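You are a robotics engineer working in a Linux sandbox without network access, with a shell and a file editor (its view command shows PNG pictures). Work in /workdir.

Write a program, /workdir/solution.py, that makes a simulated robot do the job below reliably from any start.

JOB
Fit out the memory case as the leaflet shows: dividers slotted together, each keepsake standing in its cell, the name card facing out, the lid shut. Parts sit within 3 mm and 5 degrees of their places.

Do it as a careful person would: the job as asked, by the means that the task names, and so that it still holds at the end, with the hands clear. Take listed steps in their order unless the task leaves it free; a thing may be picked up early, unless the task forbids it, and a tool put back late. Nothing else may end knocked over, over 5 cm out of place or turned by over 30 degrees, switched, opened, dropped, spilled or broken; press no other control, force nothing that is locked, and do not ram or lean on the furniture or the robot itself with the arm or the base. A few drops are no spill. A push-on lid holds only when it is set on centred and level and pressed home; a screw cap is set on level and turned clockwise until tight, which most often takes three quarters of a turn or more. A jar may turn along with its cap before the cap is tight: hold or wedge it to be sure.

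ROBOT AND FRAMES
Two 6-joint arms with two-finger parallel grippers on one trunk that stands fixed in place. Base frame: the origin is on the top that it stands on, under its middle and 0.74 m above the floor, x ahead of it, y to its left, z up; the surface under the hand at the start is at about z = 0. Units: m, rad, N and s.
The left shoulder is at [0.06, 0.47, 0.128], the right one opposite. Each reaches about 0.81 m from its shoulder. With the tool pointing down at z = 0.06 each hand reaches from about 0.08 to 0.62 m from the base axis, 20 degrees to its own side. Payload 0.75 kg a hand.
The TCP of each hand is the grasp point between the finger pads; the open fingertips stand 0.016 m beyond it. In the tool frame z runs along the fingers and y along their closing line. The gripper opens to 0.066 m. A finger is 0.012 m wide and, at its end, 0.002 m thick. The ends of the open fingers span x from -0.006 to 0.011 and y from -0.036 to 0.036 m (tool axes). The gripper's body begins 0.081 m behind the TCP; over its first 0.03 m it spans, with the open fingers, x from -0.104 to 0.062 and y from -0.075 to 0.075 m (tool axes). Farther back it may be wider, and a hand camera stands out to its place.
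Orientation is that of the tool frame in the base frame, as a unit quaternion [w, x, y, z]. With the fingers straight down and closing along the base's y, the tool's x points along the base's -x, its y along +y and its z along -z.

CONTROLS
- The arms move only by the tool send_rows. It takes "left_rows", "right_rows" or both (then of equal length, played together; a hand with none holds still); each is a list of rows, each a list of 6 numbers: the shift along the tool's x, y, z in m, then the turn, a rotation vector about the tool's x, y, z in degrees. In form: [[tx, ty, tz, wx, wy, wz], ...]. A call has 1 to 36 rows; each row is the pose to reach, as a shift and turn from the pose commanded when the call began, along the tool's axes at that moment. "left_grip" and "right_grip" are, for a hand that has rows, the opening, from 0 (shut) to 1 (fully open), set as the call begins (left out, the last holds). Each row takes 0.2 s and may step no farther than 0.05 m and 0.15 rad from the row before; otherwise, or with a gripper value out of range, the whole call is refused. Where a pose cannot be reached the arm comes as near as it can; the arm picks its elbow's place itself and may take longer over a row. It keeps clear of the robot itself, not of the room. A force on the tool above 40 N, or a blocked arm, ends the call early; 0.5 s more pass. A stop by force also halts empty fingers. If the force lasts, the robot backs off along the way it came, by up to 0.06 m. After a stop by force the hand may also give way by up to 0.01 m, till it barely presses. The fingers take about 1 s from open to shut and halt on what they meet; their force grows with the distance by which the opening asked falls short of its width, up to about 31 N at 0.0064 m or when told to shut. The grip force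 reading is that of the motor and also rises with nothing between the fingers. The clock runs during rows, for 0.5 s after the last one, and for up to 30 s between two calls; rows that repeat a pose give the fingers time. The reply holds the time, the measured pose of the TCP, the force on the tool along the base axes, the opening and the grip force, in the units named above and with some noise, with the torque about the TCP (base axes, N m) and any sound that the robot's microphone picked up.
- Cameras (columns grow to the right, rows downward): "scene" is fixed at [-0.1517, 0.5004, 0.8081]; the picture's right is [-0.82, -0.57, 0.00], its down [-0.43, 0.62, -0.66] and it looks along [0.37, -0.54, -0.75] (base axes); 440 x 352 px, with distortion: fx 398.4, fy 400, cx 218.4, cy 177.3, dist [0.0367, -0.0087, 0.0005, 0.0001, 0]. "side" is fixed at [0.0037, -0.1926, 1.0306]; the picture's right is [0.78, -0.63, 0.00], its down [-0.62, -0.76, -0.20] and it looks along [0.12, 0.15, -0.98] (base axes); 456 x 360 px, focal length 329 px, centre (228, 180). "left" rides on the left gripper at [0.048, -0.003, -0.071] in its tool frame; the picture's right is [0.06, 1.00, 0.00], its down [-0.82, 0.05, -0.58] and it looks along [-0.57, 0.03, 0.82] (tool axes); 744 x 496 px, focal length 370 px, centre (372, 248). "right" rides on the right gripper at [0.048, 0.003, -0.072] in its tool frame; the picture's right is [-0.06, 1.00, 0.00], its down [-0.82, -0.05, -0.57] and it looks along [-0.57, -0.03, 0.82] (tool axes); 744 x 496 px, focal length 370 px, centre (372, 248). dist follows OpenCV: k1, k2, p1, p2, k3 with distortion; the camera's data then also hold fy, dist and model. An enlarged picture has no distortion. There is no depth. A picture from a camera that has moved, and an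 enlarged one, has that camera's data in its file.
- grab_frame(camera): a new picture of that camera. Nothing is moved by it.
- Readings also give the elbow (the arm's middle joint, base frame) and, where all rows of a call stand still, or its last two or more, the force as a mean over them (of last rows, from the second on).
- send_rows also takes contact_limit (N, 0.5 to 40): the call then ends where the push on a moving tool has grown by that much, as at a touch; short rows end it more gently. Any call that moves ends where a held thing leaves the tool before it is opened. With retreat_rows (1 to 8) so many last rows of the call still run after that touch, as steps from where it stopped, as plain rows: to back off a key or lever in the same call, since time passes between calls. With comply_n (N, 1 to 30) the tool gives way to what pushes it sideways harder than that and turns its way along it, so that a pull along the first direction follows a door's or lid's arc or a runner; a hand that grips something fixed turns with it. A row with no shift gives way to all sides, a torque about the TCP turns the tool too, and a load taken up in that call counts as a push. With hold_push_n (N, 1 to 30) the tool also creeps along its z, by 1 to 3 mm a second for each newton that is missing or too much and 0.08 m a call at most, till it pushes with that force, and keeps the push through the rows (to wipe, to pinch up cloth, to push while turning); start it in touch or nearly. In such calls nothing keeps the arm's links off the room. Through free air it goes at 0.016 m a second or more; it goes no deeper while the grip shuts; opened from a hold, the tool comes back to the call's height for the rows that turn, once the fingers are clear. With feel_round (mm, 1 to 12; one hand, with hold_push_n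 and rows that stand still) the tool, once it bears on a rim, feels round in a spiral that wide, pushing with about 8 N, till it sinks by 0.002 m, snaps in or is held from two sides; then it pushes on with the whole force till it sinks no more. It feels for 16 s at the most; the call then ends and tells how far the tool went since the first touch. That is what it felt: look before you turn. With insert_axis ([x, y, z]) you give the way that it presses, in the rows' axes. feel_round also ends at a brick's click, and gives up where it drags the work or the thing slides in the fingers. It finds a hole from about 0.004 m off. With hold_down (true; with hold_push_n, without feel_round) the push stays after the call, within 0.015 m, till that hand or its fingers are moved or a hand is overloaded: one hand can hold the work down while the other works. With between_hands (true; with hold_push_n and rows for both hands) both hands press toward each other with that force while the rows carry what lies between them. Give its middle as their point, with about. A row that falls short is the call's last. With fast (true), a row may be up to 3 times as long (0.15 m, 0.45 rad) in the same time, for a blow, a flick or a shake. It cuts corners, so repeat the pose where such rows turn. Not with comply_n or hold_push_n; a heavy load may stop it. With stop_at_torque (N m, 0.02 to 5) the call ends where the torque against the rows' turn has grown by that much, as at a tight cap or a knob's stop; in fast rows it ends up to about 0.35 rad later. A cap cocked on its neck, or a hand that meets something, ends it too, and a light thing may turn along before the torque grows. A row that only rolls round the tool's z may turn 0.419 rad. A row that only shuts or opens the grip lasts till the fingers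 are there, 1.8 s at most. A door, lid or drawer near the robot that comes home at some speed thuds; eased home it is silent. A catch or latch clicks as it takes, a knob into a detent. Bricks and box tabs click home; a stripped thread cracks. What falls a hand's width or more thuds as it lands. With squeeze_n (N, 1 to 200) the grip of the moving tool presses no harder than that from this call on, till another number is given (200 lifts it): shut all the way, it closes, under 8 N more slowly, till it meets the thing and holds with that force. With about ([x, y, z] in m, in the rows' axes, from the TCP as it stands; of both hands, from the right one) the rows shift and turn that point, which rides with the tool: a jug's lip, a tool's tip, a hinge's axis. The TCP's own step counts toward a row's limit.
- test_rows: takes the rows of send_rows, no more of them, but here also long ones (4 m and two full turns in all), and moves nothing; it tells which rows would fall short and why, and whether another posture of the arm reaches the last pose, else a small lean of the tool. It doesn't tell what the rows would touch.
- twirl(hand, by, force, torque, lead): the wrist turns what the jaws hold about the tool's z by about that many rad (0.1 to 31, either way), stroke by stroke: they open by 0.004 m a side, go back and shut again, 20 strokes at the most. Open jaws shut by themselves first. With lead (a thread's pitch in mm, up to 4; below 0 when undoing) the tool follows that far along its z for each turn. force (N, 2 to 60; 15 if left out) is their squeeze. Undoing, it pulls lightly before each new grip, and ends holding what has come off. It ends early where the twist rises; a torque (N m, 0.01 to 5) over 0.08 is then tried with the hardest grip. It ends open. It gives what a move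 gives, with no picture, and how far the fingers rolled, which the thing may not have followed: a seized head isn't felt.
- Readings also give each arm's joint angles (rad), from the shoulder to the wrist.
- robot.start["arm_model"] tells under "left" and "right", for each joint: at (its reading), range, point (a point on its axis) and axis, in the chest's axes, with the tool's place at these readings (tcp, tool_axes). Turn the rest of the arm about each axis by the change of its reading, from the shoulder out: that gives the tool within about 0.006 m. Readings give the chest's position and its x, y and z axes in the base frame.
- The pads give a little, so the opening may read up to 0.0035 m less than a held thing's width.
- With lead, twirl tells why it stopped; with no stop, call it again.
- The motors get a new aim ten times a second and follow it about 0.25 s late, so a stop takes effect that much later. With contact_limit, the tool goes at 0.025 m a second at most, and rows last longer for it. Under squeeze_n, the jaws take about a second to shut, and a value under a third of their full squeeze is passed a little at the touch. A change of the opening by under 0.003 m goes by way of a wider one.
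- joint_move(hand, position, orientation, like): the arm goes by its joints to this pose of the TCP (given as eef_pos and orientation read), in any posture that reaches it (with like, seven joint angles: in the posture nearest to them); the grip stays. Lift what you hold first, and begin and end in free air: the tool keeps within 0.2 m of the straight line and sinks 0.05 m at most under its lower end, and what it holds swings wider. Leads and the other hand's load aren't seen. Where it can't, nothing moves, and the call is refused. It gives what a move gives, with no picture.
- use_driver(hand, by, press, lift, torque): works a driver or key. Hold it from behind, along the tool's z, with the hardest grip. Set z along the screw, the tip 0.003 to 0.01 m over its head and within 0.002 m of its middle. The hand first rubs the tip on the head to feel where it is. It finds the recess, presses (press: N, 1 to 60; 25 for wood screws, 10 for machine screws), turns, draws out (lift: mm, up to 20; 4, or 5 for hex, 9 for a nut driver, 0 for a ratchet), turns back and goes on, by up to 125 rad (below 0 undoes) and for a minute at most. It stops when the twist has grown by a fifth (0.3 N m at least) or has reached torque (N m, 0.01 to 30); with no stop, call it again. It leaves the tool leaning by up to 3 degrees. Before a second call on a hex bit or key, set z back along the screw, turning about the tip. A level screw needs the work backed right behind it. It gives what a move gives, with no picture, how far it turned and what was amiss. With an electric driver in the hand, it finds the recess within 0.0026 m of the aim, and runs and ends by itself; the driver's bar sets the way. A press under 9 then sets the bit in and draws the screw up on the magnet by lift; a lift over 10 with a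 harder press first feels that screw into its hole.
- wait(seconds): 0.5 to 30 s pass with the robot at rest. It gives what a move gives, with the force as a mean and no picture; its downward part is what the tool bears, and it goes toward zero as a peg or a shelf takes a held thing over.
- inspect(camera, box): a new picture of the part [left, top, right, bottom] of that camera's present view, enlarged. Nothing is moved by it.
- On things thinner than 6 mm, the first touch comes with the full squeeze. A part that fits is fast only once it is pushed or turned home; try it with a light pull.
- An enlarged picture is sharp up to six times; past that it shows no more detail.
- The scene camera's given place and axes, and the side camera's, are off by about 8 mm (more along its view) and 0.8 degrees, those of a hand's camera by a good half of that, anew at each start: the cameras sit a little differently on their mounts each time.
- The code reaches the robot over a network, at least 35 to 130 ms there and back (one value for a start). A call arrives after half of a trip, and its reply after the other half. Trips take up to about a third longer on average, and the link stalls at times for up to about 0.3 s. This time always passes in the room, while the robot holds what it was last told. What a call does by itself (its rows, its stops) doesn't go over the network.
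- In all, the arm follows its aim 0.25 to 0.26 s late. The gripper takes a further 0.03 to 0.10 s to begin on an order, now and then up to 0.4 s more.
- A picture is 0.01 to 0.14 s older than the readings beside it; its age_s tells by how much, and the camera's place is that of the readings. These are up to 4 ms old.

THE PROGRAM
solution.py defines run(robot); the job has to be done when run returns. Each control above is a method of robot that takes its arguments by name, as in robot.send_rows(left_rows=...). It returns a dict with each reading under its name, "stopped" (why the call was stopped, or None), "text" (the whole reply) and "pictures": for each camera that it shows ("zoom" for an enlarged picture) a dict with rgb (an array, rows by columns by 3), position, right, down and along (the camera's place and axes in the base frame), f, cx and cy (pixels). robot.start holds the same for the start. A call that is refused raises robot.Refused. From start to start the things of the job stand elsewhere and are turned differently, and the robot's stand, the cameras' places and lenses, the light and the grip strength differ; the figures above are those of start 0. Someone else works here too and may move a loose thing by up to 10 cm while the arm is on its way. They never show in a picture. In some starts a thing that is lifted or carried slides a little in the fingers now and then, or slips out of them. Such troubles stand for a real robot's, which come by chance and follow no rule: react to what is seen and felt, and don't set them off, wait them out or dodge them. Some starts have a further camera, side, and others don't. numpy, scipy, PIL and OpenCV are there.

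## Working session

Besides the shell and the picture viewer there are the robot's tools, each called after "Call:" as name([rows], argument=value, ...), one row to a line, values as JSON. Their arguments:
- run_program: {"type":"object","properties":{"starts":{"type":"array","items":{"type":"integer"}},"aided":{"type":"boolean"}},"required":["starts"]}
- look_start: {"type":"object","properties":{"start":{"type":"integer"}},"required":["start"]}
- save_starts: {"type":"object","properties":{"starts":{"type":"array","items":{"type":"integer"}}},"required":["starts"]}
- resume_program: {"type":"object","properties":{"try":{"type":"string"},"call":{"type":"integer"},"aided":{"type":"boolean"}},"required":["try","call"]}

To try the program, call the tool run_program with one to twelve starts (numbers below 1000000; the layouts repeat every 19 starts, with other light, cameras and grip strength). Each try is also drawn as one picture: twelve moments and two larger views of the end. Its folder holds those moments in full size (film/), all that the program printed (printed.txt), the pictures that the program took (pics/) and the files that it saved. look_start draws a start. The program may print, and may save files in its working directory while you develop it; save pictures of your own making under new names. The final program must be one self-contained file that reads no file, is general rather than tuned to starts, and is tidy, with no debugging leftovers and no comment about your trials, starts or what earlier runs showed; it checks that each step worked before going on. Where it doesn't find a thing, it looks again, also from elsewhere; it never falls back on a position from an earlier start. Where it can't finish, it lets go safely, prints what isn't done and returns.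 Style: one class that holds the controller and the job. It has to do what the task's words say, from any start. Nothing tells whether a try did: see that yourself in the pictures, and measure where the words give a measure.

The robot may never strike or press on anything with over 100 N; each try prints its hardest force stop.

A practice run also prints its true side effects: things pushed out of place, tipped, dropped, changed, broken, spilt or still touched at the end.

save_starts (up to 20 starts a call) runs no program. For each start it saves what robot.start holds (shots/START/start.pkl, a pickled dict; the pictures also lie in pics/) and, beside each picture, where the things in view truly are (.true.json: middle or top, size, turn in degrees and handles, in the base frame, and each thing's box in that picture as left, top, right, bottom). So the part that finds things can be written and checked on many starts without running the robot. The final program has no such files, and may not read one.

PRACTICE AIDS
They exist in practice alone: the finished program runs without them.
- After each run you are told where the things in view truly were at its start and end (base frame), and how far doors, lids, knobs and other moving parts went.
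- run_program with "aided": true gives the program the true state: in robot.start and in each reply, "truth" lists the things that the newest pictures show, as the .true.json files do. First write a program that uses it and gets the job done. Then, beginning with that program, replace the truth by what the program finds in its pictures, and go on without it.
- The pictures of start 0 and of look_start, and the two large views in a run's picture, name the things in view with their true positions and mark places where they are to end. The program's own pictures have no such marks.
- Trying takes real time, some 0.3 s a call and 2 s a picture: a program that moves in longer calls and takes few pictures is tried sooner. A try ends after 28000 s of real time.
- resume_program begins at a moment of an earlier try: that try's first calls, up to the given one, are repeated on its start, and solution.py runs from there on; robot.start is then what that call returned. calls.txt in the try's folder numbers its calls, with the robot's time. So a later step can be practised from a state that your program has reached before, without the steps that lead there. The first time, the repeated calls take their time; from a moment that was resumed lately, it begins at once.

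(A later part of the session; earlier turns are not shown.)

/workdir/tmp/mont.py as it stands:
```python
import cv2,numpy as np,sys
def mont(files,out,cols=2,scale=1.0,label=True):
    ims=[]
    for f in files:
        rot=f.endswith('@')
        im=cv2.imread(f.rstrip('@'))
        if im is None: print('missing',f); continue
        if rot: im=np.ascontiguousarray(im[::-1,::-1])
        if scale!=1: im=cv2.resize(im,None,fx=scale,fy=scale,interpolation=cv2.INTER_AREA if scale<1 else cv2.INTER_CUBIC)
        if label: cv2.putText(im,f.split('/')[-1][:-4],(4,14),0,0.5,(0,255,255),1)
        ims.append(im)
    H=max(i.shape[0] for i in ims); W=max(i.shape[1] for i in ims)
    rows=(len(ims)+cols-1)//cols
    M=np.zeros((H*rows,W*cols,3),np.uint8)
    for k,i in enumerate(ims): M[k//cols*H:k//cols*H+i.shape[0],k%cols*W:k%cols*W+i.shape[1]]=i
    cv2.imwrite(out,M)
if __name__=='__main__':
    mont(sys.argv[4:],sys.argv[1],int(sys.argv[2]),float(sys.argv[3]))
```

Call:
run_program(starts=[57,63,68,75,69,72], aided=true)

```text
start 57: the program ran to its end; ended at 910 s after 578 calls; force stops 0; side effects: none; picture: runs/026_start57/film.png
truly, at the start (base frame, m): long divider middle [0.185, 0.245, 0.021], turned -90.0 degrees; short divider middle [0.185, -0.245, 0.021], turned -90.0 degrees; long divider middle [0.232, 0.245, 0.021], turned -90.0 degrees; short divider middle [0.232, -0.245, 0.021], turned -90.0 degrees; model lighthouse middle [0.137, -0.149, 0.018], turned 13.0 degrees; little sand jar middle [0.265, -0.319, 0.022], turned 72.0 degrees; sea urchin shell middle [0.402, 0.091, 0.017], turned -29.0 degrees; pocket compass middle [0.384, -0.34, 0.013], turned 33.0 degrees; beach pebble middle [0.138, 0.045, 0.012], turned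 6.0 degrees; model buoy middle [0.163, -0.35, 0.021], turned 86.0 degrees; kite string reel middle [0.324, -0.279, 0.019], turned 2.0 degrees; larch cone middle [0.238, -0.383, 0.022], turned -100.0 degrees; green-topped film tub middle [0.064, 0.143, 0.015], turned -105.0 degrees; glazed lid middle [0.358, 0.25, 0.021], turned -90.0 degrees; seaside name card middle [0.285, -0.21, 0.022], turned -90.0 degrees; memory case middle [0.262, -0.015, 0.028], turned -90.0 degrees
truly, at the end (base frame, m): long divider middle [0.239, -0.015, 0.026], turned -90.0 degrees; short divider middle [0.265, -0.05, 0.026], turned 180.0 degrees; long divider middle [0.292, -0.015, 0.026], turned -90.0 degrees; short divider middle [0.266, 0.021, 0.026], turned 180.0 degrees; model lighthouse middle [0.318, 0.057, 0.027], turned -49.0 degrees; little sand jar middle [0.318, -0.015, 0.027], turned 43.0 degrees; sea urchin shell middle [0.317, -0.086, 0.022], turned -104.0 degrees; pocket compass middle [0.265, 0.056, 0.018], turned 19.0 degrees; beach pebble middle [0.265, -0.015, 0.021], turned -40.0 degrees; model buoy middle [0.264, -0.087, 0.026], turned 42.0 degrees; kite string reel middle [0.214, 0.058, 0.024], turned -27.0 degrees; larch cone middle [0.213, -0.014, 0.027], turned -116.0 degrees; green-topped film tub middle [0.213, -0.087, 0.026], turned -15.0 degrees; glazed lid middle [0.266, -0.015, 0.059], turned -90.0 degrees; seaside name card middle [0.18, -0.014, 0.028], turned -90.0 degrees; cream keepsake tray middle [0.402, 0.74, 0.013], turned -90.0 degrees
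 -0.1, 0.0], 'tilt', 0) 
larch cone call 454 t 705.0
   sight v125 moved 0.6 [1353.88, 2.32, 1.0] tilt 0 off 369.1 ([0.3, -0.4, 0.0], 'tilt', 0) 
   sight v126 moved 0.3 [1277.48, 2.23, 1.0] tilt 0 off 369.2 ([0.0, -0.2, 0.0], 'tilt', 0) 
   grasp right 28.5 of 30.0 11.5 [-0.43  2.24  0.12  0.68  0.18 -0.02] pitch 0 call 464
   put [ 1.   0.8 -0.5] tilt 1 28.5 [0.9, 3.6, 4.8] call 478
   sight v128 moved 0.7 [1346.7, 2.31, 1.0] tilt 0 off 0.7 ([0.2, -0.3, 0.0], 'tilt', 0) 
film tub call 482 t 741.2
   sight v129 moved 0.9 [2027.73, 2.28, 1.0] tilt 0 off 274.2 ([0.3, -0.7, 0.0], 'tilt', 0) 
   sight v130 moved 0.1 [1797.32, 1.99, 1.0] tilt 0 off 274.2 ([0.2, -0.7, 0.0], 'tilt', 0) 
   grasp left 30.4 of 32.4 12.9 [ 0.95 -1.29  1.62 -0.03 -0.26 -0.16] pitch 0 call 493
   put [ 0.8  0.3 -0. ] tilt 1 30.4 [4.4, -16.4, 2.3] call 501
   sight v132 moved 3.3 [2155.16, 2.42, 1.0] tilt 0 off 3.4 ([-0.1, -0.6, 0.0], 'tilt', 0) 
   sight v133 moved 0.2 [2088.71, 2.36, 1.0] tilt 0 off 3.6 ([-0.3, -0.6, 0.0], 'tilt', 0) 
   sight v134 moved 0.1 [2026.92, 2.29, 1.0] tilt 0 off 3.5 ([-0.2, -0.6, 0.0], 'tilt', 0) 
   grasp right 29.9 of 32.4 13.6 [-0.1   0.6  -0.77  0.03 -0.07  0.  ] pitch 0 call 516
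   put [0.3 0.5 0.1] tilt 0 29.9 [0.9, 1.4, 6.5] call 522
   sight v136 moved 0.6 [2226.04, 2.53, 1.0] tilt 0 off 0.6 ([-0.2, -0.2, 0.0], 'tilt', 0) 
name card call 526 t 826.0
   sight v137 moved 0.3 [37. 37.] tilt 0 off 222.6  
   sight v138 moved 0.3 [31. 31.] tilt 1 off 222.5  
   grasp right 0.9 of 2.0 22.2 [ 0.08 -0.37  0.18 -0.02  0.1   0.08] pitch 0 call 533
      change [ 0.8 -0.3 -0.2 -0.   0.  -0.1]       [[1.6, 0.4, 46.6], [1.5, 0.4, 46.4]] [45. 52.] c 538 v 140
      change [ 0.8 -1.7 -0.8  1.8 -0.  -0.1]       [[1.8, -0.6, 13.8], [1.5, -0.6, 15.2]] [22. 30.] c 545 v 142
       [[0.4, 0.5, -0.3], [0.4, 0.5, -0.3]] [19. 26.] c 550 v 143
lid call 550 t 862.5
   sight v144 moved 1.3 [221. 222.] tilt 0 off 282.5 ([0.3, 0.4, -0.2], 'tilt', 0) 
   sight v145 moved 0.1 [241. 241.] tilt 0 off 282.4 ([0.3, 0.4, -0.3], 'tilt', 0) 
   grasp left 21.4 of 22.0 21.9 [-0.25 -0.46 -0.08 -0.2   0.12  0.01] pitch 0 call 561
       [[-0.6, -0.0, 19.1], [-1.5, -0.0, 20.5], [-0.6, 0.7, 19.7], [-1.5, 0.7, 21.1]] [187. 189.] c 565 v 146
       [[1.7, 0.9, -0.3], [1.7, 0.9, 0.1], [1.7, 0.9, -0.6], [1.7, 0.9, -0.3]] [153. 159.] c 572 v 147
       [[1.4, 0.6, -0.3], [1.5, 0.6, 0.1], [1.4, 0.5, -0.5], [1.5, 0.5, -0.1]] [225. 239.] c 576 v 148
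calls 578 views 148 robot time 910.0 real 1583

start 63: the program ran to its end; ended at 718 s after 468 calls; force stops 0; side effects: none; picture: runs/026_start63/film.png
truly, at the start (base frame, m): long divider middle [0.185, 0.245, 0.021], turned -90.0 degrees; short divider middle [0.185, -0.245, 0.021], turned -90.0 degrees; long divider middle [0.232, 0.245, 0.021], turned -90.0 degrees; short divider middle [0.232, -0.245, 0.021], turned -90.0 degrees; model lighthouse middle [0.458, -0.087, 0.02], turned 98.0 degrees; little sand jar middle [0.104, -0.289, 0.016], turned 155.0 degrees; sea urchin shell middle [0.323, -0.198, 0.017], turned 173.0 degrees; pocket compass middle [0.457, -0.254, 0.011], turned -86.0 degrees; beach pebble middle [0.138, -0.21, 0.012], turned -131.0 degrees; model buoy middle [0.399, -0.353, 0.021], turned -122.0 degrees; kite string reel middle [0.226, -0.365, 0.019], turned -35.0 degrees; larch cone middle [0.505, -0.355, 0.016], turned -170.0 degrees; green-topped film tub middle [0.342, 0.176, 0.021], turned -14.0 degrees; glazed lid middle [0.42, 0.328, 0.02], turned -14.0 degrees; seaside name card middle [0.285, -0.21, 0.022], turned -90.0 degrees; memory case middle [0.262, -0.015, 0.028], turned -90.0 degrees
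truly, at the end (base frame, m): long divider middle [0.238, -0.016, 0.026], turned -90.0 degrees; short divider middle [0.264, -0.051, 0.026], turned -179.0 degrees; long divider middle [0.29, -0.015, 0.026], turned -90.0 degrees; short divider middle [0.264, 0.021, 0.026], turned -180.0 degrees; model lighthouse middle [0.318, 0.058, 0.027], turned 41.0 degrees; little sand jar middle [0.317, -0.015, 0.027], turned 81.0 degrees; sea urchin shell middle [0.315, -0.087, 0.022], turned 143.0 degrees; pocket compass middle [0.265, 0.057, 0.018], turned -71.0 degrees; beach pebble middle [0.264, -0.015, 0.021], turned 152.0 degrees; model buoy middle [0.265, -0.087, 0.026], turned -137.0 degrees; kite string reel middle [0.214, 0.057, 0.024], turned -65.0 degrees; larch cone middle [0.212, -0.015, 0.027], turned 175.0 degrees; green-topped film tub middle [0.212, -0.087, 0.026], turned 31.0 degrees; glazed lid middle [0.266, -0.016, 0.059], turned -90.0 degrees; seaside name card middle [0.179, -0.016, 0.028], turned -90.0 degrees; cream keepsake tray middle [0.402, 0.74, 0.013], turned -90.0 degrees
, 'tilt', 0) 
larch cone call 347 t 527.3
   sight v88 moved 0.3 [1052.54, 1.83, 1.0] tilt 0 off 447.8 ([0.5, -0.2, 0.0], 'tilt', 0) UNLOCATED
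   sight v89 moved 0.3 [1035.15, 1.83, 1.0] tilt 0 off 448.1 ([0.3, -0.0, 0.0], 'tilt', 0) UNLOCATED
   grasp right 28.6 of 30.0 13.2 [-0.02  0.01 -0.97 -0.1   0.29  0.06] pitch 0 call 356
   put [0.8 0.4 0.1] tilt 0 28.6 [-0.3, -4.6, 3.6] call 365
   sight v91 moved 1.7 [1257.14, 2.19, 1.0] tilt 0 off 1.8 ([-0.6, -0.2, 0.0], 'tilt', 0) 
   sight v92 moved 0.2 [1252.82, 2.19, 1.0] tilt 0 off 1.9 ([-0.7, -0.0, 0.0], 'tilt', 0) 
   sight v93 moved 0.2 [1154.89, 2.06, 1.0] tilt 0 off 2.1 ([-0.8, -0.1, 0.0], 'tilt', 0) 
   grasp right 28.6 of 30.0 16.1 [ 0.18 -0.89  0.13 -0.16 -0.05 -0.12] pitch 0 call 379
   put [-0.2 -0.2 -1.4] tilt 0 28.6 [0.1, 2.3, 4.6] call 385
   sight v95 moved 1.0 [1274.43, 2.21, 1.0] tilt 0 off 0.9 ([-0.1, -0.7, 0.0], 'tilt', 0) 
film tub call 389 t 596.8
   sight v96 moved 0.8 [2269.09, 2.6, 1.0] tilt 0 off 293.8 ([-0.6, 0.4, 0.0], 'tilt', 0) 
   sight v97 moved 0.1 [2187.16, 2.51, 1.0] tilt 0 off 294.0 ([-0.6, 0.4, 0.0], 'tilt', 0) 
   grasp left 29.9 of 32.4 12.4 [-0.45 -0.01 -0.18  0.    0.1  -0.34] pitch 0 call 397
   put [-0.6 -0.6 -0.2] tilt 0 29.9 [-1.1, 3.6, 4.2] call 409
   sight v99 moved 0.5 [2262.75, 2.59, 1.0] tilt 0 off 0.6 ([-0.4, -0.4, 0.0], 'tilt', 0) 
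name card call 413 t 630.1
   sight v100 moved 0.2 [30. 30.] tilt 0 off 221.5  
   sight v101 moved 0.2 [33. 33.] tilt 0 off 221.6  
   grasp right 0.9 of 2.0 33.1 [-0.09  0.64 -0.42  0.1   0.05 -0.02] pitch 0 call 422
      change [-0.5 -0.6  0.   0.2  0.   0. ]       [[1.1, -2.3, 42.0], [1.0, -2.3, 41.9]] [48. 51.] c 427 v 103
      change [-0.6  0.9  0.4  0.1 -0.1 -0. ]       [[0.8, 1.1, 15.9], [0.6, 1.1, 15.7]] [34. 39.] c 435 v 105
       [[-0.0, -0.3, 0.7], [0.1, -0.3, 0.8]] [27. 27.] c 440 v 106
lid call 440 t 671.0
   sight v107 moved 0.3 [232. 242.] tilt 2 off 379.3 ([-0.4, 0.6, 0.3], 'tilt', 2) 
   sight v108 moved 0.1 [227. 248.] tilt 2 off 379.3 ([-0.3, 0.6, 0.4], 'tilt', 2) 
   grasp left 21.1 of 22.0 32.4 [ 1.51 -1.93  0.65 -0.5   0.11  0.31] pitch 0 call 453
       [[2.1, 5.7, 17.0], [2.2, 5.7, 20.0], [2.0, 5.5, 22.0], [2.1, 5.5, 25.1]] [245. 263.] c 457 v 109
       [[1.4, -0.0, -0.4], [1.4, -0.0, -0.1], [1.4, 0.0, -0.1], [1.4, 0.0, 0.1]] [222. 249.] c 462 v 110
       [[1.5, -0.7, -0.3], [0.7, -0.7, 0.0], [1.5, -0.2, -0.2], [0.7, -0.2, 0.2]] [260. 272.] c 466 v 111
calls 468 views 111 robot time 718.3 real 1190

start 68: the program ran to its end; ended at 706 s after 501 calls; force stops 0; side effects: none; picture: runs/026_start68/film.png
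truly, at the start (base frame, m): long divider middle [0.235, 0.195, 0.021], turned -90.0 degrees; short divider middle [0.235, -0.295, 0.021], turned -90.0 degrees; long divider middle [0.282, 0.195, 0.021], turned -90.0 degrees; short divider middle [0.282, -0.295, 0.021], turned -90.0 degrees; model lighthouse middle [0.188, -0.299, 0.019], turned 6.0 degrees; little sand jar middle [0.309, -0.451, 0.019], turned -171.0 degrees; sea urchin shell middle [0.491, 0.021, 0.017], turned -69.0 degrees; pocket compass middle [0.232, -0.493, 0.007], turned 112.0 degrees; beach pebble middle [0.462, -0.106, 0.016], turned -110.0 degrees; model buoy middle [0.439, -0.327, 0.021], turned 55.0 degrees; kite string reel middle [0.164, -0.178, 0.013], turned -150.0 degrees; larch cone middle [0.174, -0.119, 0.016], turned -1.0 degrees; green-topped film tub middle [0.443, -0.18, 0.021], turned -144.0 degrees; glazed lid middle [0.408, 0.2, 0.021], turned -90.0 degrees; seaside name card middle [0.335, -0.26, 0.022], turned -90.0 degrees; memory case middle [0.312, -0.065, 0.028], turned -90.0 degrees
truly, at the end (base frame, m): long divider middle [0.29, -0.066, 0.026], turned -90.0 degrees; short divider middle [0.316, -0.101, 0.026], turned -180.0 degrees; long divider middle [0.342, -0.065, 0.026], turned -90.0 degrees; short divider middle [0.316, -0.029, 0.026], turned 180.0 degrees; model lighthouse middle [0.368, 0.007, 0.027], turned -23.0 degrees; little sand jar middle [0.369, -0.065, 0.027], turned -170.0 degrees; sea urchin shell middle [0.368, -0.137, 0.022], turned -132.0 degrees; pocket compass middle [0.316, 0.005, 0.018], turned 127.0 degrees; beach pebble middle [0.316, -0.065, 0.021], turned -155.0 degrees; model buoy middle [0.315, -0.138, 0.026], turned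 40.0 degrees; kite string reel middle [0.263, 0.006, 0.024], turned 134.0 degrees; larch cone middle [0.265, -0.065, 0.027], turned -46.0 degrees; green-topped film tub middle [0.264, -0.138, 0.026], turned -174.0 degrees; glazed lid middle [0.317, -0.067, 0.059], turned -90.0 degrees; seaside name card middle [0.231, -0.065, 0.028], turned -90.0 degrees; folded cream baby top middle [0.452, 0.686, 0.034], turned -89.0 degrees
eel call 377 t 537.1
   sight v90 moved 0.6 [2004.58, 2.42, 1.0] tilt 0 off 209.8 ([0.0, -0.1, 0.0], 'tilt', 0) 
   sight v91 moved 0.0 [2000.27, 2.42, 1.0] tilt 0 off 209.7 ([0.1, -0.1, 0.0], 'tilt', 0) 
   grasp right 26.1 of 30.2 12.6 [-0.32  0.2   0.33 -0.07 -0.14  0.16] pitch 0 call 384
   put [ 0.4 -0.4  0.3] tilt 1 26.1 [0.2, -1.4, 5.7] call 394
   sight v93 moved 0.8 [1940.46, 2.34, 1.0] tilt 0 off 0.8 ([-0.6, 0.2, 0.0], 'tilt', 0) 
larch cone call 398 t 566.9
   sight v94 moved 0.1 [1295.0, 2.21, 1.0] tilt 0 off 104.6 ([-0.4, 0.0, 0.0], 'tilt', 0) 
   sight v95 moved 0.1 [1236.49, 2.15, 1.0] tilt 0 off 104.5 ([-0.3, -0.0, 0.0], 'tilt', 0) 
   grasp right 28.5 of 30.0 12.9 [-0.42 -0.12 -0.68  0.02  0.11 -0.03] pitch 0 call 406
   put [ 0.5  0.3 -0.3] tilt 0 28.5 [0.5, 3.0, 9.0] call 414
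   sight v97 moved 1.4 [1326.59, 2.27, 1.0] tilt 0 off 1.5 ([0.0, 0.2, 0.0], 'tilt', 0) 
film tub call 418 t 592.4
   sight v98 moved 0.6 [2278.28, 2.59, 1.0] tilt 0 off 184.7 ([-0.0, 0.4, 0.0], 'tilt', 0) 
   sight v99 moved 0.1 [2244.85, 2.56, 1.0] tilt 0 off 184.7 ([0.0, 0.4, 0.0], 'tilt', 0) 
   grasp right 30.3 of 32.4 12.9 [-0.48  0.51  1.12  0.08  0.2   0.16] pitch 0 call 428
   put [ 0.5 -0.2 -0.6] tilt 0 30.3 [1.2, 0.2, 6.5] call 441
   sight v101 moved 0.4 [2223.96, 2.53, 1.0] tilt 0 off 0.5 ([0.3, 0.1, 0.0], 'tilt', 0) 
name card call 445 t 622.0
   sight v102 moved 0.1 [28. 28.] tilt 0 off 221.1  
   sight v103 moved 0.1 [30. 30.] tilt 0 off 221.1  
   grasp right 0.9 of 2.0 33.1 [ 0.12 -0.07 -0.27 -0.04 -0.05  0.3 ] pitch 0 call 453
      change [ 0.6 -0.2  0.   0.2  0.  -0. ]       [[0.6, -3.8, 44.1], [0.7, -3.8, 43.6]] [47. 54.] c 458 v 105
      change [ 0.8 -0.4 -1.2 -1.4 -0.1 -0.1]       [[1.6, -0.5, 14.9], [1.6, -0.5, 13.7]] [25. 33.] c 465 v 107
       [[0.2, 0.0, -0.1], [0.2, 0.0, -0.1]] [21. 25.] c 470 v 108
lid call 470 t 657.3
   sight v109 moved 0.5 [229. 230.] tilt 0 off 284.2 ([-0.1, -0.3, -0.2], 'tilt', 0) 
   sight v110 moved 0.3 [197. 197.] tilt 0 off 284.0 ([-0.2, -0.0, -0.1], 'tilt', 0) 
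   grasp left 21.0 of 22.0 33.1 [-0.05  0.45  0.23  0.02  0.25 -0.01] pitch 14 call 484
       [[0.7, 1.2, 15.1], [-0.3, 1.2, 18.1], [0.7, 1.9, 18.0], [-0.3, 1.9, 21.0]] [180. 209.] c 488 v 111
       [[1.4, -0.6, -0.6], [1.3, -0.6, -0.0], [1.4, -0.5, -0.4], [1.3, -0.5, 0.2]] [222. 236.] c 495 v 112
       [[1.5, -0.7, -0.5], [1.1, -0.7, -0.1], [1.5, -0.4, -0.4], [1.1, -0.4, 0.1]] [235. 244.] c 499 v 113
calls 501 views 113 robot time 706.1 real 1216

start 75: the program ran to its end; ended at 679 s after 440 calls; force stops 0; side effects: none; picture: runs/026_start75/film.png
truly, at the start (base frame, m): long divider middle [0.135, 0.245, 0.021], turned -90.0 degrees; short divider middle [0.135, -0.245, 0.021], turned -90.0 degrees; long divider middle [0.182, 0.245, 0.021], turned -90.0 degrees; short divider middle [0.182, -0.245, 0.021], turned -90.0 degrees; model lighthouse middle [0.089, 0.011, 0.019], turned 39.0 degrees; little sand jar middle [0.481, -0.291, 0.016], turned -20.0 degrees; sea urchin shell middle [0.359, -0.052, 0.017], turned 22.0 degrees; pocket compass middle [0.31, -0.171, 0.013], turned -147.0 degrees; beach pebble middle [0.335, -0.265, 0.016], turned -60.0 degrees; model buoy middle [0.384, -0.109, 0.021], turned -154.0 degrees; kite string reel middle [0.415, -0.381, 0.016], turned 14.0 degrees; larch cone middle [0.043, -0.194, 0.016], turned 129.0 degrees; green-topped film tub middle [0.37, 0.076, 0.021], turned 44.0 degrees; glazed lid middle [0.308, 0.25, 0.021], turned -90.0 degrees; seaside name card middle [0.235, -0.21, 0.022], turned -90.0 degrees; memory case middle [0.212, -0.015, 0.028], turned -90.0 degrees
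truly, at the end (base frame, m): long divider middle [0.189, -0.015, 0.026], turned -90.0 degrees; short divider middle [0.214, -0.051, 0.026], turned -179.0 degrees; long divider middle [0.241, -0.015, 0.026], turned -90.0 degrees; short divider middle [0.215, 0.021, 0.026], turned -179.0 degrees; model lighthouse middle [0.267, 0.057, 0.027], turned 128.0 degrees; little sand jar middle [0.267, -0.014, 0.027], turned -36.0 degrees; sea urchin shell middle [0.266, -0.087, 0.022], turned -38.0 degrees; pocket compass middle [0.214, 0.057, 0.018], turned 138.0 degrees; beach pebble middle [0.214, -0.014, 0.021], turned -89.0 degrees; model buoy middle [0.214, -0.087, 0.026], turned 161.0 degrees; kite string reel middle [0.163, 0.057, 0.024], turned 13.0 degrees; larch cone middle [0.164, -0.015, 0.027], turned 40.0 degrees; green-topped film tub middle [0.164, -0.088, 0.026], turned 104.0 degrees; glazed lid middle [0.216, -0.016, 0.059], turned -90.0 degrees; seaside name card middle [0.13, -0.016, 0.028], turned -89.0 degrees; pink twine spool middle [0.575, -0.55, 0.025], turned 90.0 degrees
496.6
   sight v90 moved 0.9 [2108.79, 2.4, 1.0] tilt 12 off 503.9 ([-0.1, -0.7, 0.2], 'tilt', 13) UNLOCATED
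   sight v91 moved 0.1 [2074.73, 2.37, 1.0] tilt 12 off 503.9 ([-0.2, -0.7, 0.2], 'tilt', 13) UNLOCATED
   grasp right 26.1 of 30.2 13.7 [-0.12  0.5  -0.47  0.13 -0.07  0.01] pitch 7 call 323
   put [ 0.4 -0.3 -0.6] tilt 0 26.1 [-1.0, -2.6, 5.3] call 335
   sight v93 moved 1.6 [1935.21, 2.27, 0.99] tilt 0 off 1.1 ([0.2, 0.3, 0.0], 'tilt', 0) 
larch cone call 340 t 529.7
   sight v94 moved 0.6 [1167.16, 2.01, 1.0] tilt 0 off 216.7 ([0.2, 0.2, 0.0], 'tilt', 0) 
   sight v95 moved 0.2 [1183.46, 2.06, 1.0] tilt 0 off 216.5 ([0.2, -0.0, 0.0], 'tilt', 0) 
   grasp right 28.6 of 30.0 14.0 [ 0.53 -0.54  0.08 -0.12 -0.07 -0.03] pitch 0 call 350
   put [ 1.2  0.3 -0.8] tilt 0 28.6 [1.0, 1.2, 2.9] call 360
   sight v97 moved 1.4 [1291.62, 2.22, 1.0] tilt 0 off 1.2 ([0.1, 0.1, 0.0], 'tilt', 0) 
film tub call 364 t 561.8
   sight v98 moved 1.3 [2234.46, 2.54, 1.0] tilt 0 off 263.2 ([-0.9, 0.4, 0.0], 'tilt', 0) 
   sight v99 moved 0.5 [2136.19, 2.44, 1.0] tilt 0 off 262.7 ([-0.5, 0.6, 0.0], 'tilt', 0) 
   grasp left 30.1 of 32.4 13.5 [ 0.25 -0.63  0.39 -0.12 -0.08 -0.14] pitch 0 call 376
   put [ 0.7 -0.9  0.4] tilt 0 30.1 [2.2, -11.4, 1.1] call 385
   sight v101 moved 1.9 [2301.42, 2.65, 1.0] tilt 0 off 1.2 ([0.1, -0.3, 0.0], 'tilt', 0) 
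name card call 389 t 596.6
   sight v102 moved 0.0 [28. 28.] tilt 0 off 221.8  
   sight v103 moved 0.2 [31. 31.] tilt 0 off 222.0  
   grasp right 1.1 of 2.0 23.8 [ 0.19  0.14 -0.18  0.07  0.02  0.4 ] pitch 0 call 399
      change [-0.3 -0.3 -0.  -0.4  0.1  0. ]       [[0.4, -2.8, 44.9], [0.5, -2.8, 43.8]] [46. 48.] c 404 v 105
      change [-0.4  0.2  0.2  0.2 -0.   0. ]       [[0.6, 0.4, 16.3], [0.3, 0.4, 16.4]] [36. 36.] c 412 v 107
       [[0.3, 0.2, -0.2], [0.2, 0.2, -0.2]] [22. 26.] c 417 v 108
lid call 417 t 638.4
   sight v109 moved 0.5 [210. 211.] tilt 0 off 283.1 ([0.2, 0.2, -0.4], 'tilt', 0) 
   sight v110 moved 0.2 [227. 227.] tilt 0 off 282.9 ([0.3, 0.4, -0.4], 'tilt', 0) 
   grasp left 21.2 of 22.0 23.9 [-0.41  0.3   0.2  -0.11  0.17  0.04] pitch 0 call 425
       [[3.1, 0.1, 19.6], [2.8, 0.1, 20.5], [3.1, 0.3, 20.0], [2.8, 0.3, 20.9]] [255. 270.] c 429 v 111
       [[1.3, -0.4, -0.1], [1.1, -0.4, 0.2], [1.3, -0.2, -0.1], [1.1, -0.2, 0.1]] [238. 245.] c 434 v 112
       [[1.4, -0.6, -0.2], [1.0, -0.6, 0.1], [1.4, -0.3, -0.2], [1.0, -0.3, 0.1]] [271. 282.] c 438 v 113
calls 440 views 113 robot time 679.1 real 1162

start 69: the program ran to its end; ended at 613 s after 414 calls; force stops 0; side effects: none; picture: runs/026_start69/film.png
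truly, at the start (base frame, m): long divider middle [0.185, 0.245, 0.021], turned -90.0 degrees; short divider middle [0.185, -0.245, 0.021], turned -90.0 degrees; long divider middle [0.232, 0.245, 0.021], turned -90.0 degrees; short divider middle [0.232, -0.245, 0.021], turned -90.0 degrees; model lighthouse middle [0.245, -0.358, 0.022], turned 51.0 degrees; little sand jar middle [0.398, -0.286, 0.022], turned 175.0 degrees; sea urchin shell middle [0.12, 0.035, 0.011], turned 34.0 degrees; pocket compass middle [0.345, -0.383, 0.013], turned 24.0 degrees; beach pebble middle [0.335, -0.224, 0.016], turned -122.0 degrees; model buoy middle [0.306, -0.313, 0.021], turned 67.0 degrees; kite string reel middle [0.506, -0.298, 0.013], turned -129.0 degrees; larch cone middle [0.14, -0.244, 0.018], turned -92.0 degrees; green-topped film tub middle [0.408, -0.192, 0.021], turned 5.0 degrees; glazed lid middle [0.345, 0.308, 0.021], turned 92.0 degrees; seaside name card middle [0.285, -0.21, 0.022], turned -90.0 degrees; memory case middle [0.262, -0.015, 0.028], turned -90.0 degrees
truly, at the end (base frame, m): long divider middle [0.238, -0.016, 0.026], turned -90.0 degrees; short divider middle [0.264, -0.051, 0.026], turned -179.0 degrees; long divider middle [0.291, -0.015, 0.026], turned -90.0 degrees; short divider middle [0.265, 0.02, 0.026], turned 180.0 degrees; model lighthouse middle [0.318, 0.057, 0.027], turned 21.0 degrees; little sand jar middle [0.316, -0.016, 0.027], turned 145.0 degrees; sea urchin shell middle [0.317, -0.087, 0.022], turned -26.0 degrees; pocket compass middle [0.265, 0.056, 0.018], turned 9.0 degrees; beach pebble middle [0.265, -0.016, 0.021], turned -167.0 degrees; model buoy middle [0.266, -0.087, 0.026], turned 37.0 degrees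; kite string reel middle [0.214, 0.056, 0.024], turned -144.0 degrees; larch cone middle [0.213, -0.015, 0.027], turned -111.0 degrees; green-topped film tub middle [0.214, -0.087, 0.026], turned -41.0 degrees; glazed lid middle [0.266, -0.016, 0.059], turned 90.0 degrees; seaside name card middle [0.18, -0.014, 0.028], turned -90.0 degrees; cream keepsake tray middle [0.402, 0.74, 0.013], turned -90.0 degrees
437.1
   sight v85 moved 0.9 [2047.34, 2.41, 1.0] tilt 0 off 461.2 ([0.0, 0.8, 0.0], 'tilt', 0) UNLOCATED
   sight v86 moved 0.3 [2006.38, 2.36, 1.0] tilt 0 off 461.0 ([0.3, 0.8, 0.0], 'tilt', 0) UNLOCATED
   grasp right 26.7 of 30.2 13.6 [ 0.15  0.14  1.49  0.14 -0.06  0.07] pitch 0 call 293
   put [ 0.8 -0.3 -0.1] tilt 0 26.7 [-2.2, -3.2, 4.4] call 312
   sight v88 moved 1.0 [1966.29, 2.32, 1.0] tilt 0 off 0.9 ([0.3, -0.3, 0.0], 'tilt', 0) 
larch cone call 316 t 474.1
   sight v89 moved 2.0 [1312.81, 2.27, 1.0] tilt 38 off 237.6 ([-1.3, 0.1, -0.6], 'tilt', 34) 
   sight v90 moved 1.6 [1238.72, 2.05, 1.0] tilt 32 off 238.0 ([0.1, 0.2, 0.2], 'tilt', 34) 
   grasp right 28.6 of 30.0 12.7 [ 0.39 -0.07  0.63  0.2  -0.06  0.28] pitch 0 call 326
   put [ 0.5  0.5 -1.2] tilt 0 28.7 [0.7, 2.9, 5.2] call 336
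   sight v92 moved 0.7 [1355.69, 2.26, 1.0] tilt 0 off 0.8 ([0.5, -0.6, 0.0], 'tilt', 0) 
film tub call 340 t 504.3
   sight v93 moved 1.0 [2201.92, 2.42, 1.0] tilt 0 off 222.5 ([-0.1, 0.5, 0.0], 'tilt', 0) 
   sight v94 moved 0.2 [2147.17, 2.36, 1.0] tilt 0 off 222.7 ([-0.3, 0.5, 0.0], 'tilt', 0) 
   grasp right 30.2 of 32.4 12.8 [-0.67 -0.1   0.37 -0.11  0.07 -0.09] pitch 0 call 349
   put [ 1.   0.1 -0.4] tilt 0 30.2 [1.0, 1.8, 5.0] call 356
   sight v96 moved 1.3 [2116.65, 2.33, 1.0] tilt 0 off 1.3 ([-0.6, -0.1, 0.0], 'tilt', 0) 
name card call 360 t 530.9
   sight v97 moved 0.1 [25. 25.] tilt 0 off 222.2  
   sight v98 moved 0.1 [28. 28.] tilt 0 off 222.1  
   grasp right 0.8 of 2.0 33.1 [-0.12  0.2  -0.35  0.29  0.1  -0.01] pitch 0 call 368
      change [ 1.2 -0.4 -0.9 -1.   0.1 -0. ]       [[2.4, -4.2, 45.0], [2.6, -4.2, 43.1]] [47. 52.] c 373 v 100
      change [ 0.8 -0.8 -0.9 -0.8  0.  -0. ]       [[2.4, -0.5, 15.0], [2.4, -0.5, 14.2]] [29. 32.] c 380 v 102
       [[0.3, 0.4, 0.2], [0.3, 0.4, 0.3]] [25. 29.] c 385 v 103
lid call 385 t 566.0
   sight v104 moved 0.3 [199. 201.] tilt 0 off 335.5 ([0.0, -0.3, -0.3], 'tilt', 0) 
   sight v105 moved 0.1 [201. 203.] tilt 0 off 335.5 ([0.0, -0.3, -0.2], 'tilt', 0) 
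   grasp left 21.1 of 22.0 32.5 [ 0.33 -0.18  0.33 -0.04  0.07 -0.03] pitch 0 call 397
       [[2.6, 1.1, 16.9], [0.5, 1.1, 19.8], [2.6, 2.6, 19.1], [0.5, 2.6, 22.0]] [163. 176.] c 401 v 106
       [[1.4, -0.2, -0.6], [1.6, -0.2, -0.1], [1.4, -0.4, -0.4], [1.6, -0.4, 0.1]] [184. 190.] c 408 v 107
       [[1.6, -0.5, -0.5], [1.5, -0.5, -0.0], [1.6, -0.4, -0.4], [1.5, -0.4, 0.1]] [203. 215.] c 412 v 108
calls 414 views 108 robot time 613.0 real 1050

start 72: the program ran to its end; ended at 510 s after 288 calls; force stops 0; side effects: none; picture: runs/026_start72/film.png
truly, at the start (base frame, m): long divider middle [0.185, 0.245, 0.021], turned -90.0 degrees; short divider middle [0.185, -0.245, 0.021], turned -90.0 degrees; long divider middle [0.232, 0.245, 0.021], turned -90.0 degrees; short divider middle [0.232, -0.245, 0.021], turned -90.0 degrees; model lighthouse middle [0.52, -0.257, 0.016], turned 127.0 degrees; little sand jar middle [0.139, 0.022, 0.019], turned 111.0 degrees; sea urchin shell middle [0.412, 0.08, 0.017], turned 170.0 degrees; pocket compass middle [0.41, -0.299, 0.013], turned 21.0 degrees; beach pebble middle [0.412, -0.056, 0.016], turned -110.0 degrees; model buoy middle [0.346, -0.388, 0.021], turned -22.0 degrees; kite string reel middle [0.304, -0.272, 0.019], turned 57.0 degrees; larch cone middle [0.101, -0.183, 0.016], turned 89.0 degrees; green-topped film tub middle [0.103, 0.095, 0.015], turned -165.0 degrees; glazed lid middle [0.336, 0.291, 0.021], turned -88.0 degrees; seaside name card middle [0.285, -0.21, 0.022], turned -90.0 degrees; memory case middle [0.262, -0.015, 0.028], turned -90.0 degrees
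truly, at the end (base frame, m): long divider middle [0.238, -0.015, 0.026], turned -90.0 degrees; short divider middle [0.264, -0.05, 0.026], turned -178.0 degrees; long divider middle [0.29, -0.013, 0.026], turned -90.0 degrees; short divider middle [0.264, 0.022, 0.026], turned -179.0 degrees; model lighthouse middle [0.318, 0.059, 0.027], turned 22.0 degrees; little sand jar middle [0.318, -0.013, 0.027], turned 67.0 degrees; sea urchin shell middle [0.317, -0.062, 0.027], turned -33.0 degrees; pocket compass middle [0.41, -0.299, 0.013], turned 21.0 degrees; beach pebble middle [0.412, -0.056, 0.016], turned -110.0 degrees; model buoy middle [0.346, -0.388, 0.021], turned -22.0 degrees; kite string reel middle [0.304, -0.272, 0.019], turned 57.0 degrees; larch cone middle [0.101, -0.183, 0.016], turned 89.0 degrees; green-topped film tub middle [0.103, 0.095, 0.015], turned -165.0 degrees; glazed lid middle [0.336, 0.291, 0.021], turned -88.0 degrees; seaside name card middle [0.285, -0.21, 0.022], turned -90.0 degrees; folded cream baby top middle [0.402, 0.736, 0.034], turned -89.0 degrees
 0.3 [857.98, 1.7, 1.0] tilt 0 off 373.5 ([0.8, -0.5, 0.0], 'tilt', 0) 
   grasp right 20.1 of 20.8 16.0 [ 0.3   0.01 -0.28  0.1   0.21  0.06] pitch 7 call 169
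   put [-0.2 -0.1  1.5] tilt 0 20.0 [4.2, 8.9, 9.4] call 179
   sight v61 moved 1.6 [754.12, 1.45, 1.0] tilt 0 off 1.7 ([0.1, 0.7, 0.0], 'tilt', 0) 
   sight v62 moved 0.5 [856.18, 1.62, 1.0] tilt 0 off 2.1 ([0.6, 0.8, 0.0], 'tilt', 0) 
   sight v63 moved 0.1 [850.08, 1.61, 1.0] tilt 0 off 2.0 ([0.7, 0.7, 0.0], 'tilt', 0) 
   grasp left 21.2 of 20.8 13.4 [ 0.07 -0.44 -0.96  0.07  0.09  0.02] pitch 0 call 197
   put [ 0.5 -0.1  0.7] tilt 0 21.2 [0.0, -1.5, 2.9] call 206
   sight v65 moved 0.8 [848.54, 1.62, 1.0] tilt 0 off 1.2 ([-0.1, 0.7, 0.0], 'tilt', 0) 
sand jar call 210 t 356.9
   sight v66 moved 0.6 [1063.73, 1.93, 1.0] tilt 17 off 178.2 ([-0.1, 0.0, -0.5], 'tilt', 18) 
   sight v67 moved 0.3 [1057.83, 1.91, 1.0] tilt 17 off 178.5 ([0.2, 0.1, -0.4], 'tilt', 18) 
   grasp right 26.0 of 26.4 13.3 [-0.1  -0.72 -0.36 -0.14  0.05  0.01] pitch 7 call 222
   put [0.8 0.9 0.8] tilt 0 25.9 [3.3, 3.7, 1.5] call 235
   sight v69 moved 3.5 [1085.17, 1.9, 1.0] tilt 0 off 3.5 ([-0.5, 0.7, 0.0], 'tilt', 0) 
   sight v70 moved 0.2 [1106.98, 1.88, 1.0] tilt 0 off 3.6 ([-0.6, 0.8, 0.0], 'tilt', 0) 
   sight v71 moved 0.1 [1106.93, 1.89, 1.0] tilt 0 off 3.6 ([-0.6, 0.8, 0.0], 'tilt', 0) 
   grasp right 25.9 of 26.4 12.6 [-0.65  0.61  0.13  0.09  0.    0.21] pitch 0 call 249
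   put [0.8 0.3 0. ] tilt 0 25.9 [1.0, 1.9, 4.3] call 256
   sight v73 moved 1.3 [1115.25, 1.89, 1.0] tilt 0 off 1.3 ([-0.2, 1.0, 0.0], 'tilt', 0) 
shell call 260 t 428.6
   sight v74 moved 0.4 [2395.72, 2.95, 1.0] tilt 0 off 192.2 ([-0.1, 0.1, 0.0], 'tilt', 0) 
   sight v75 moved 0.0 [2309.69, 2.94, 1.0] tilt 0 off 192.2 ([-0.1, 0.1, 0.0], 'tilt', 0) 
   grasp left 33.5 of 34.6 13.0 [-0.39 -0.17 -1.32 -0.02 -0.01 -0.07] pitch 14 call 273
   put [ 1.1 -0.3 -1. ] tilt 2 33.4 [-3.6, 8.0, 3.0] call 282
   sight v77 moved 16.6 [431.51, 0.53, 1.0] tilt 0 off 15.4 ([-9.8, 8.5, 19.1], 'tilt', 108) 
Mishap: no hand can take the shell to its cell.
Mishap: no hand can take the shell to its cell.
Mishap: no hand can take the shell to its cell.
Mishap: no hand can take the shell to its cell.
Mishap: no hand can take the shell to its cell.
Mishap: no hand can take the shell to its cell.
Stopped: too many mishaps with the shell. Not done: shell, compass, pebble, buoy, reel, larch cone, film tub, name card, lid.
calls 288 views 77 robot time 510.0 real 1053
```

```bash
cd /workdir && cat runs/026_start72/printed.txt | cut -c1-220 | head -90; cat tmp/t33.py; python3 tmp/mont.py tmp/m.png 2 1 runs/026_start72/v075.jpg runs/026_start72/v076.jpg runs/026_start72/v077.jpg
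```

```text
   spot v3 left  [('sand jar', ([1.7, 0.1, 0.7], 'tilt', 19)), ('shell', ([-0.5, -0.1, 0.0], 'tilt', 0)), ('pebble', ([-0.8, 0.5, 0.0], 'tilt', 0)), ('larch cone', ([-311.6, -538.6, -6.0], 'tilt', 0))]
   spot v4 right  [('buoy', ([0.1, -0.2, 0.0], 'tilt', 0))]
   spot v7 right  [('reel', ([-0.4, 0.1, 0.0], 'tilt', 0))]
   spot v8 right  [('lid', ([-0.3, -0.5, 0.3], 'tilt', 0)), ('film tub', ([-0.3, -0.0, 0.0], 'tilt', 0))]
   spot v9 right  [('larch cone', ([0.5, -0.0, 0.0], 'tilt', 0))]
   spot v10 left  []
   spot v11 left  []
   spot v12 left  []
   spot v13 right  [('lighthouse', ([-0.0, -0.2, 0.0], 'tilt', 0)), ('compass', ([-0.6, -0.3, 0.0], 'tilt', 0))]
far long divider call 22 t 66.8
   sight v14 moved 0.2 [102. 102.] tilt 0 off 267.0  
   sight v15 moved 0.3 [111. 111.] tilt 0 off 267.3  
   grasp left 3.2 of 4.0 26.9 [ 0.35  0.37 -0.26  0.04 -0.08  0.02] pitch 0 call 33
      change [-0.6 -0.7 -7.2  0.2  0.   0.2]       [[3.9, 2.1, 33.3], [1.4, 2.1, 38.6]] [130. 153.] c 38 v 17
      change [-0.1  0.   0.3 -0.3 -0.1 -0.2]       [[-0.1, 0.2, 24.8], [1.0, 0.2, 25.2]] [137. 152.] c 43 v 19
      change [ 0.2  0.4 -0.4  0.2 -0.   0.1]       [[0.1, 0.6, 16.7], [-0.3, 0.6, 17.1]] [118. 144.] c 49 v 21
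      change [ 0.   0.5  0.4  0.2 -0.   0. ]       [[-0.0, -1.0, -0.4], [-0.1, -1.0, -0.1]] [74. 82.] c 52 v 23
       [[-0.2, -0.6, -0.5], [0.6, -0.6, -0.6]] [94. 95.] c 56 v 24
near long divider call 56 t 116.4
   sight v25 moved 0.6 [104. 104.] tilt 0 off 267.1  
   sight v26 moved 0.3 [113. 113.] tilt 0 off 267.5  
   grasp left 3.2 of 4.0 27.1 [-0.14 -0.38  0.26 -0.06 -0.07 -0.01] pitch 0 call 65
      change [-0.5 -1.3  0.4  0.  -0.   0.2]       [[2.1, 2.7, 44.4], [0.4, 2.6, 48.6]] [115. 126.] c 70 v 28
      change [-0.1 -0.3  0.3 -1.7  0.  -0.2]       [[0.7, 0.2, 29.1], [0.6, 0.2, 24.3]] [124. 132.] c 75 v 30
      change [ 0.1  0.7 -0.4 -0.   0.   0.1]       [[0.6, -0.3, 18.1], [0.4, -0.3, 17.3]] [142. 154.] c 82 v 32
      change [ 0.  -0.8  0.3 -0.1  0.  -0. ]       [[0.3, -0.6, -0.1], [0.5, -0.6, -0.3]] [89. 92.] c 85 v 34
       [[0.7, -0.6, 0.1], [0.6, -0.6, -0.0]] [149. 152.] c 89 v 35
left short divider call 89 t 160.7
   sight v36 moved 0.1 [69. 69.] tilt 0 off 267.4  
   sight v37 moved 0.0 [92. 92.] tilt 0 off 267.5  
   grasp right 3.2 of 4.0 27.3 [-0.4  -0.46 -0.48 -0.06 -0.05  0.26] pitch 0 call 97
      change [ 0.4  1.2 -0.  -0.2 -0.   0.1]       [[3.6, 4.7, 46.7], [3.9, 4.7, 46.1]] [129. 162.] c 102 v 39
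      change [ 0.  -0.4  0.   0.1  0.  -0. ]       [[-0.2, 0.1, 31.1], [-0.3, 0.1, 31.7]] [123. 139.] c 109 v 41
      change [-0.5  0.1 -2.2  0.1 -0.3 -0.1]       [[-1.4, 0.3, 10.3], [-1.1, 0.3, 10.5]] [110. 124.] c 115 v 43
      change [ 0.6 -0.3  1.4 -0.1 -0.2 -0.2]       [[-1.0, -0.3, 0.6], [-0.4, -0.3, 0.7]] [82. 93.] c 118 v 45
       [[-0.5, 0.7, -0.4], [-0.8, 0.7, -0.1]] [91. 91.] c 122 v 46
right short divider call 122 t 209.9
   sight v47 moved 0.0 [72. 72.] tilt 0 off 209.5  
   sight v48 moved 0.3 [110. 111.] tilt 1 off 209.4  
   grasp right 2.9 of 4.0 27.5 [ 0.04  1.45  2.01  0.27 -0.09 -0.01] pitch 0 call 133
      change [ 0.4  1.1  0.2 -0.2 -0.  -0.3]       [[0.1, -3.1, 42.3], [0.5, -3.1, 39.7]] [77. 85.] c 138 v 50
      change [-0.4  0.   0.1 -0.   0.  -0. ]       [[1.1, 0.6, 31.2], [1.4, 0.6, 31.4]] [ 93. 106.] c 144 v 52
      change [ 0.4 -0.1 -0.3  0.   0.1  0.2]       [[-0.0, -0.5, 5.5], [-0.0, -0.5, 5.6]] [73. 78.] c 151 v 54
      change [ 0.1  1.   0.   0.  -0.  -0. ]       [[-0.3, 0.9, -0.7], [-0.3, 0.9, -0.7]] [58. 63.] c 154 v 56
       [[0.5, 0.6, -0.3], [0.3, 0.6, -0.1]] [67. 68.] c 158 v 57
lighthouse call 158 t 261.6
   sight v58 moved 1.0 [817.21, 1.6, 1.0] tilt 0 off 373.2 ([0.9, -0.8, 0.0], 'tilt', 0) 
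   sight v59 moved 0.3 [857.98, 1.7, 1.0] tilt 0 off 373.5 ([0.8, -0.5, 0.0], 'tilt', 0) 
   grasp right 20.1 of 20.8 16.0 [ 0.3   0.01 -0.28  0.1   0.21  0.06] pitch 7 call 169
   put [-0.2 -0.1  1.5] tilt 0 20.0 [4.2, 8.9, 9.4] call 179
   sight v61 moved 1.6 [754.12, 1.45, 1.0] tilt 0 off 1.7 ([0.1, 0.7, 0.0], 'tilt', 0) 
   sight v62 moved 0.5 [856.18, 1.62, 1.0] tilt 0 off 2.1 ([0.6, 0.8, 0.0], 'tilt', 0) 
   sight v63 moved 0.1 [850.08, 1.61, 1.0] tilt 0 off 2.0 ([0.7, 0.7, 0.0], 'tilt', 0) 
   grasp left 21.2 of 20.8 13.4 [ 0.07 -0.44 -0.96  0.07  0.09  0.02] pitch 0 call 197
   put [ 0.5 -0.1  0.7] tilt 0 21.2 [0.0, -1.5, 2.9] call 206
   sight v65 moved 0.8 [848.54, 1.62, 1.0] tilt 0 off 1.2 ([-0.1, 0.7, 0.0], 'tilt', 0) 
sand jar call 210 t 356.9
   sight v66 moved 0.6 [1063.73, 1.93, 1.0] tilt 17 off 178.2 ([-0.1, 0.0, -0.5], 'tilt', 18) 
   sight v67 moved 0.3 [1057.83, 1.91, 1.0] tilt 17 off 178.5 ([0.2, 0.1, -0.4], 'tilt', 18) 
   grasp right 26.0 of 26.4 13.3 [-0.1  -0.72 -0.36 -0.14  0.05  0.01] pitch 7 call 222
   put [0.8 0.9 0.8] tilt 0 25.9 [3.3, 3.7, 1.5] call 235
   sight v69 moved 3.5 [1085.17, 1.9, 1.0] tilt 0 off 3.5 ([-0.5, 0.7, 0.0], 'tilt', 0) 
   sight v70 moved 0.2 [1106.98, 1.88, 1.0] tilt 0 off 3.6 ([-0.6, 0.8, 0.0], 'tilt', 0) 
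   sight v71 moved 0.1 [1106.93, 1.89, 1.0] tilt 0 off 3.6 ([-0.6, 0.8, 0.0], 'tilt', 0) 
   grasp right 25.9 of 26.4 12.6 [-0.65  0.61  0.13  0.09  0.    0.21] pitch 0 call 249
   put [0.8 0.3 0. ] tilt 0 25.9 [1.0, 1.9, 4.3] call 256
   sight v73 moved 1.3 [1115.25, 1.89, 1.0] tilt 0 off 1.3 ([-0.2, 1.0, 0.0], 'tilt', 0) 
shell call 260 t 428.6
   sight v74 moved 0.4 [2395.72, 2.95, 1.0] tilt 0 off 192.2 ([-0.1, 0.1, 0.0], 'tilt', 0) 
   sight v75 moved 0.0 [2309.69, 2.94, 1.0] tilt 0 off 192.2 ([-0.1, 0.1, 0.0], 'tilt', 0) 
   grasp left 33.5 of 34.6 13.0 [-0.39 -0.17 -1.32 -0.02 -0.01 -0.07] pitch 14 call 273
   put [ 1.1 -0.3 -1. ] tilt 2 33.4 [-3.6, 8.0, 3.0] call 282
   sight v77 moved 16.6 [431.51, 0.53, 1.0] tilt 0 off 15.4 ([-9.8, 8.5, 19.1], 'tilt', 108) 
Mishap: no hand can take the shell to its cell.
Mishap: no hand can take the shell to its cell.
Mishap: no hand can take the shell to its cell.
Mishap: no hand can take the shell to its cell.
Mishap: no hand can take the shell to its cell.
Mishap: no hand can take the shell to its cell.
Stopped: too many mishaps with the shell. Not done: shell, compass, pebble, buoy, reel, larch cone, film tub, name card, lid.
calls 288 views 77 robot time 510.0 real 1053
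import pickle,sys,numpy as np
run,a,b=sys.argv[1],int(sys.argv[2]),int(sys.argv[3])
f,log=pickle.load(open(f'runs/{run}/log.pkl','rb'))
for n,k,A,r in log:
    if a<=n<=b and k=='send_rows':
        h='left' if 'left_rows' in A or A.get('camera')=='left' else 'right'
        c=[t for t in r.get('truth',[]) if t['name']=='memory case']
        print(n,k,h,len(A.get(h+'_rows',[])),'grip',round(A.get(h+'_grip',np.nan)*66,1),'open',round(r[h+'_opening']*1000,1),'pos',(np.array(r[h+'_eef_pos'])*1000).round(1),'F',r[h+'_ft_force'],r[h+'_grasp_force'],c[0]['centre'] if c else '')
```

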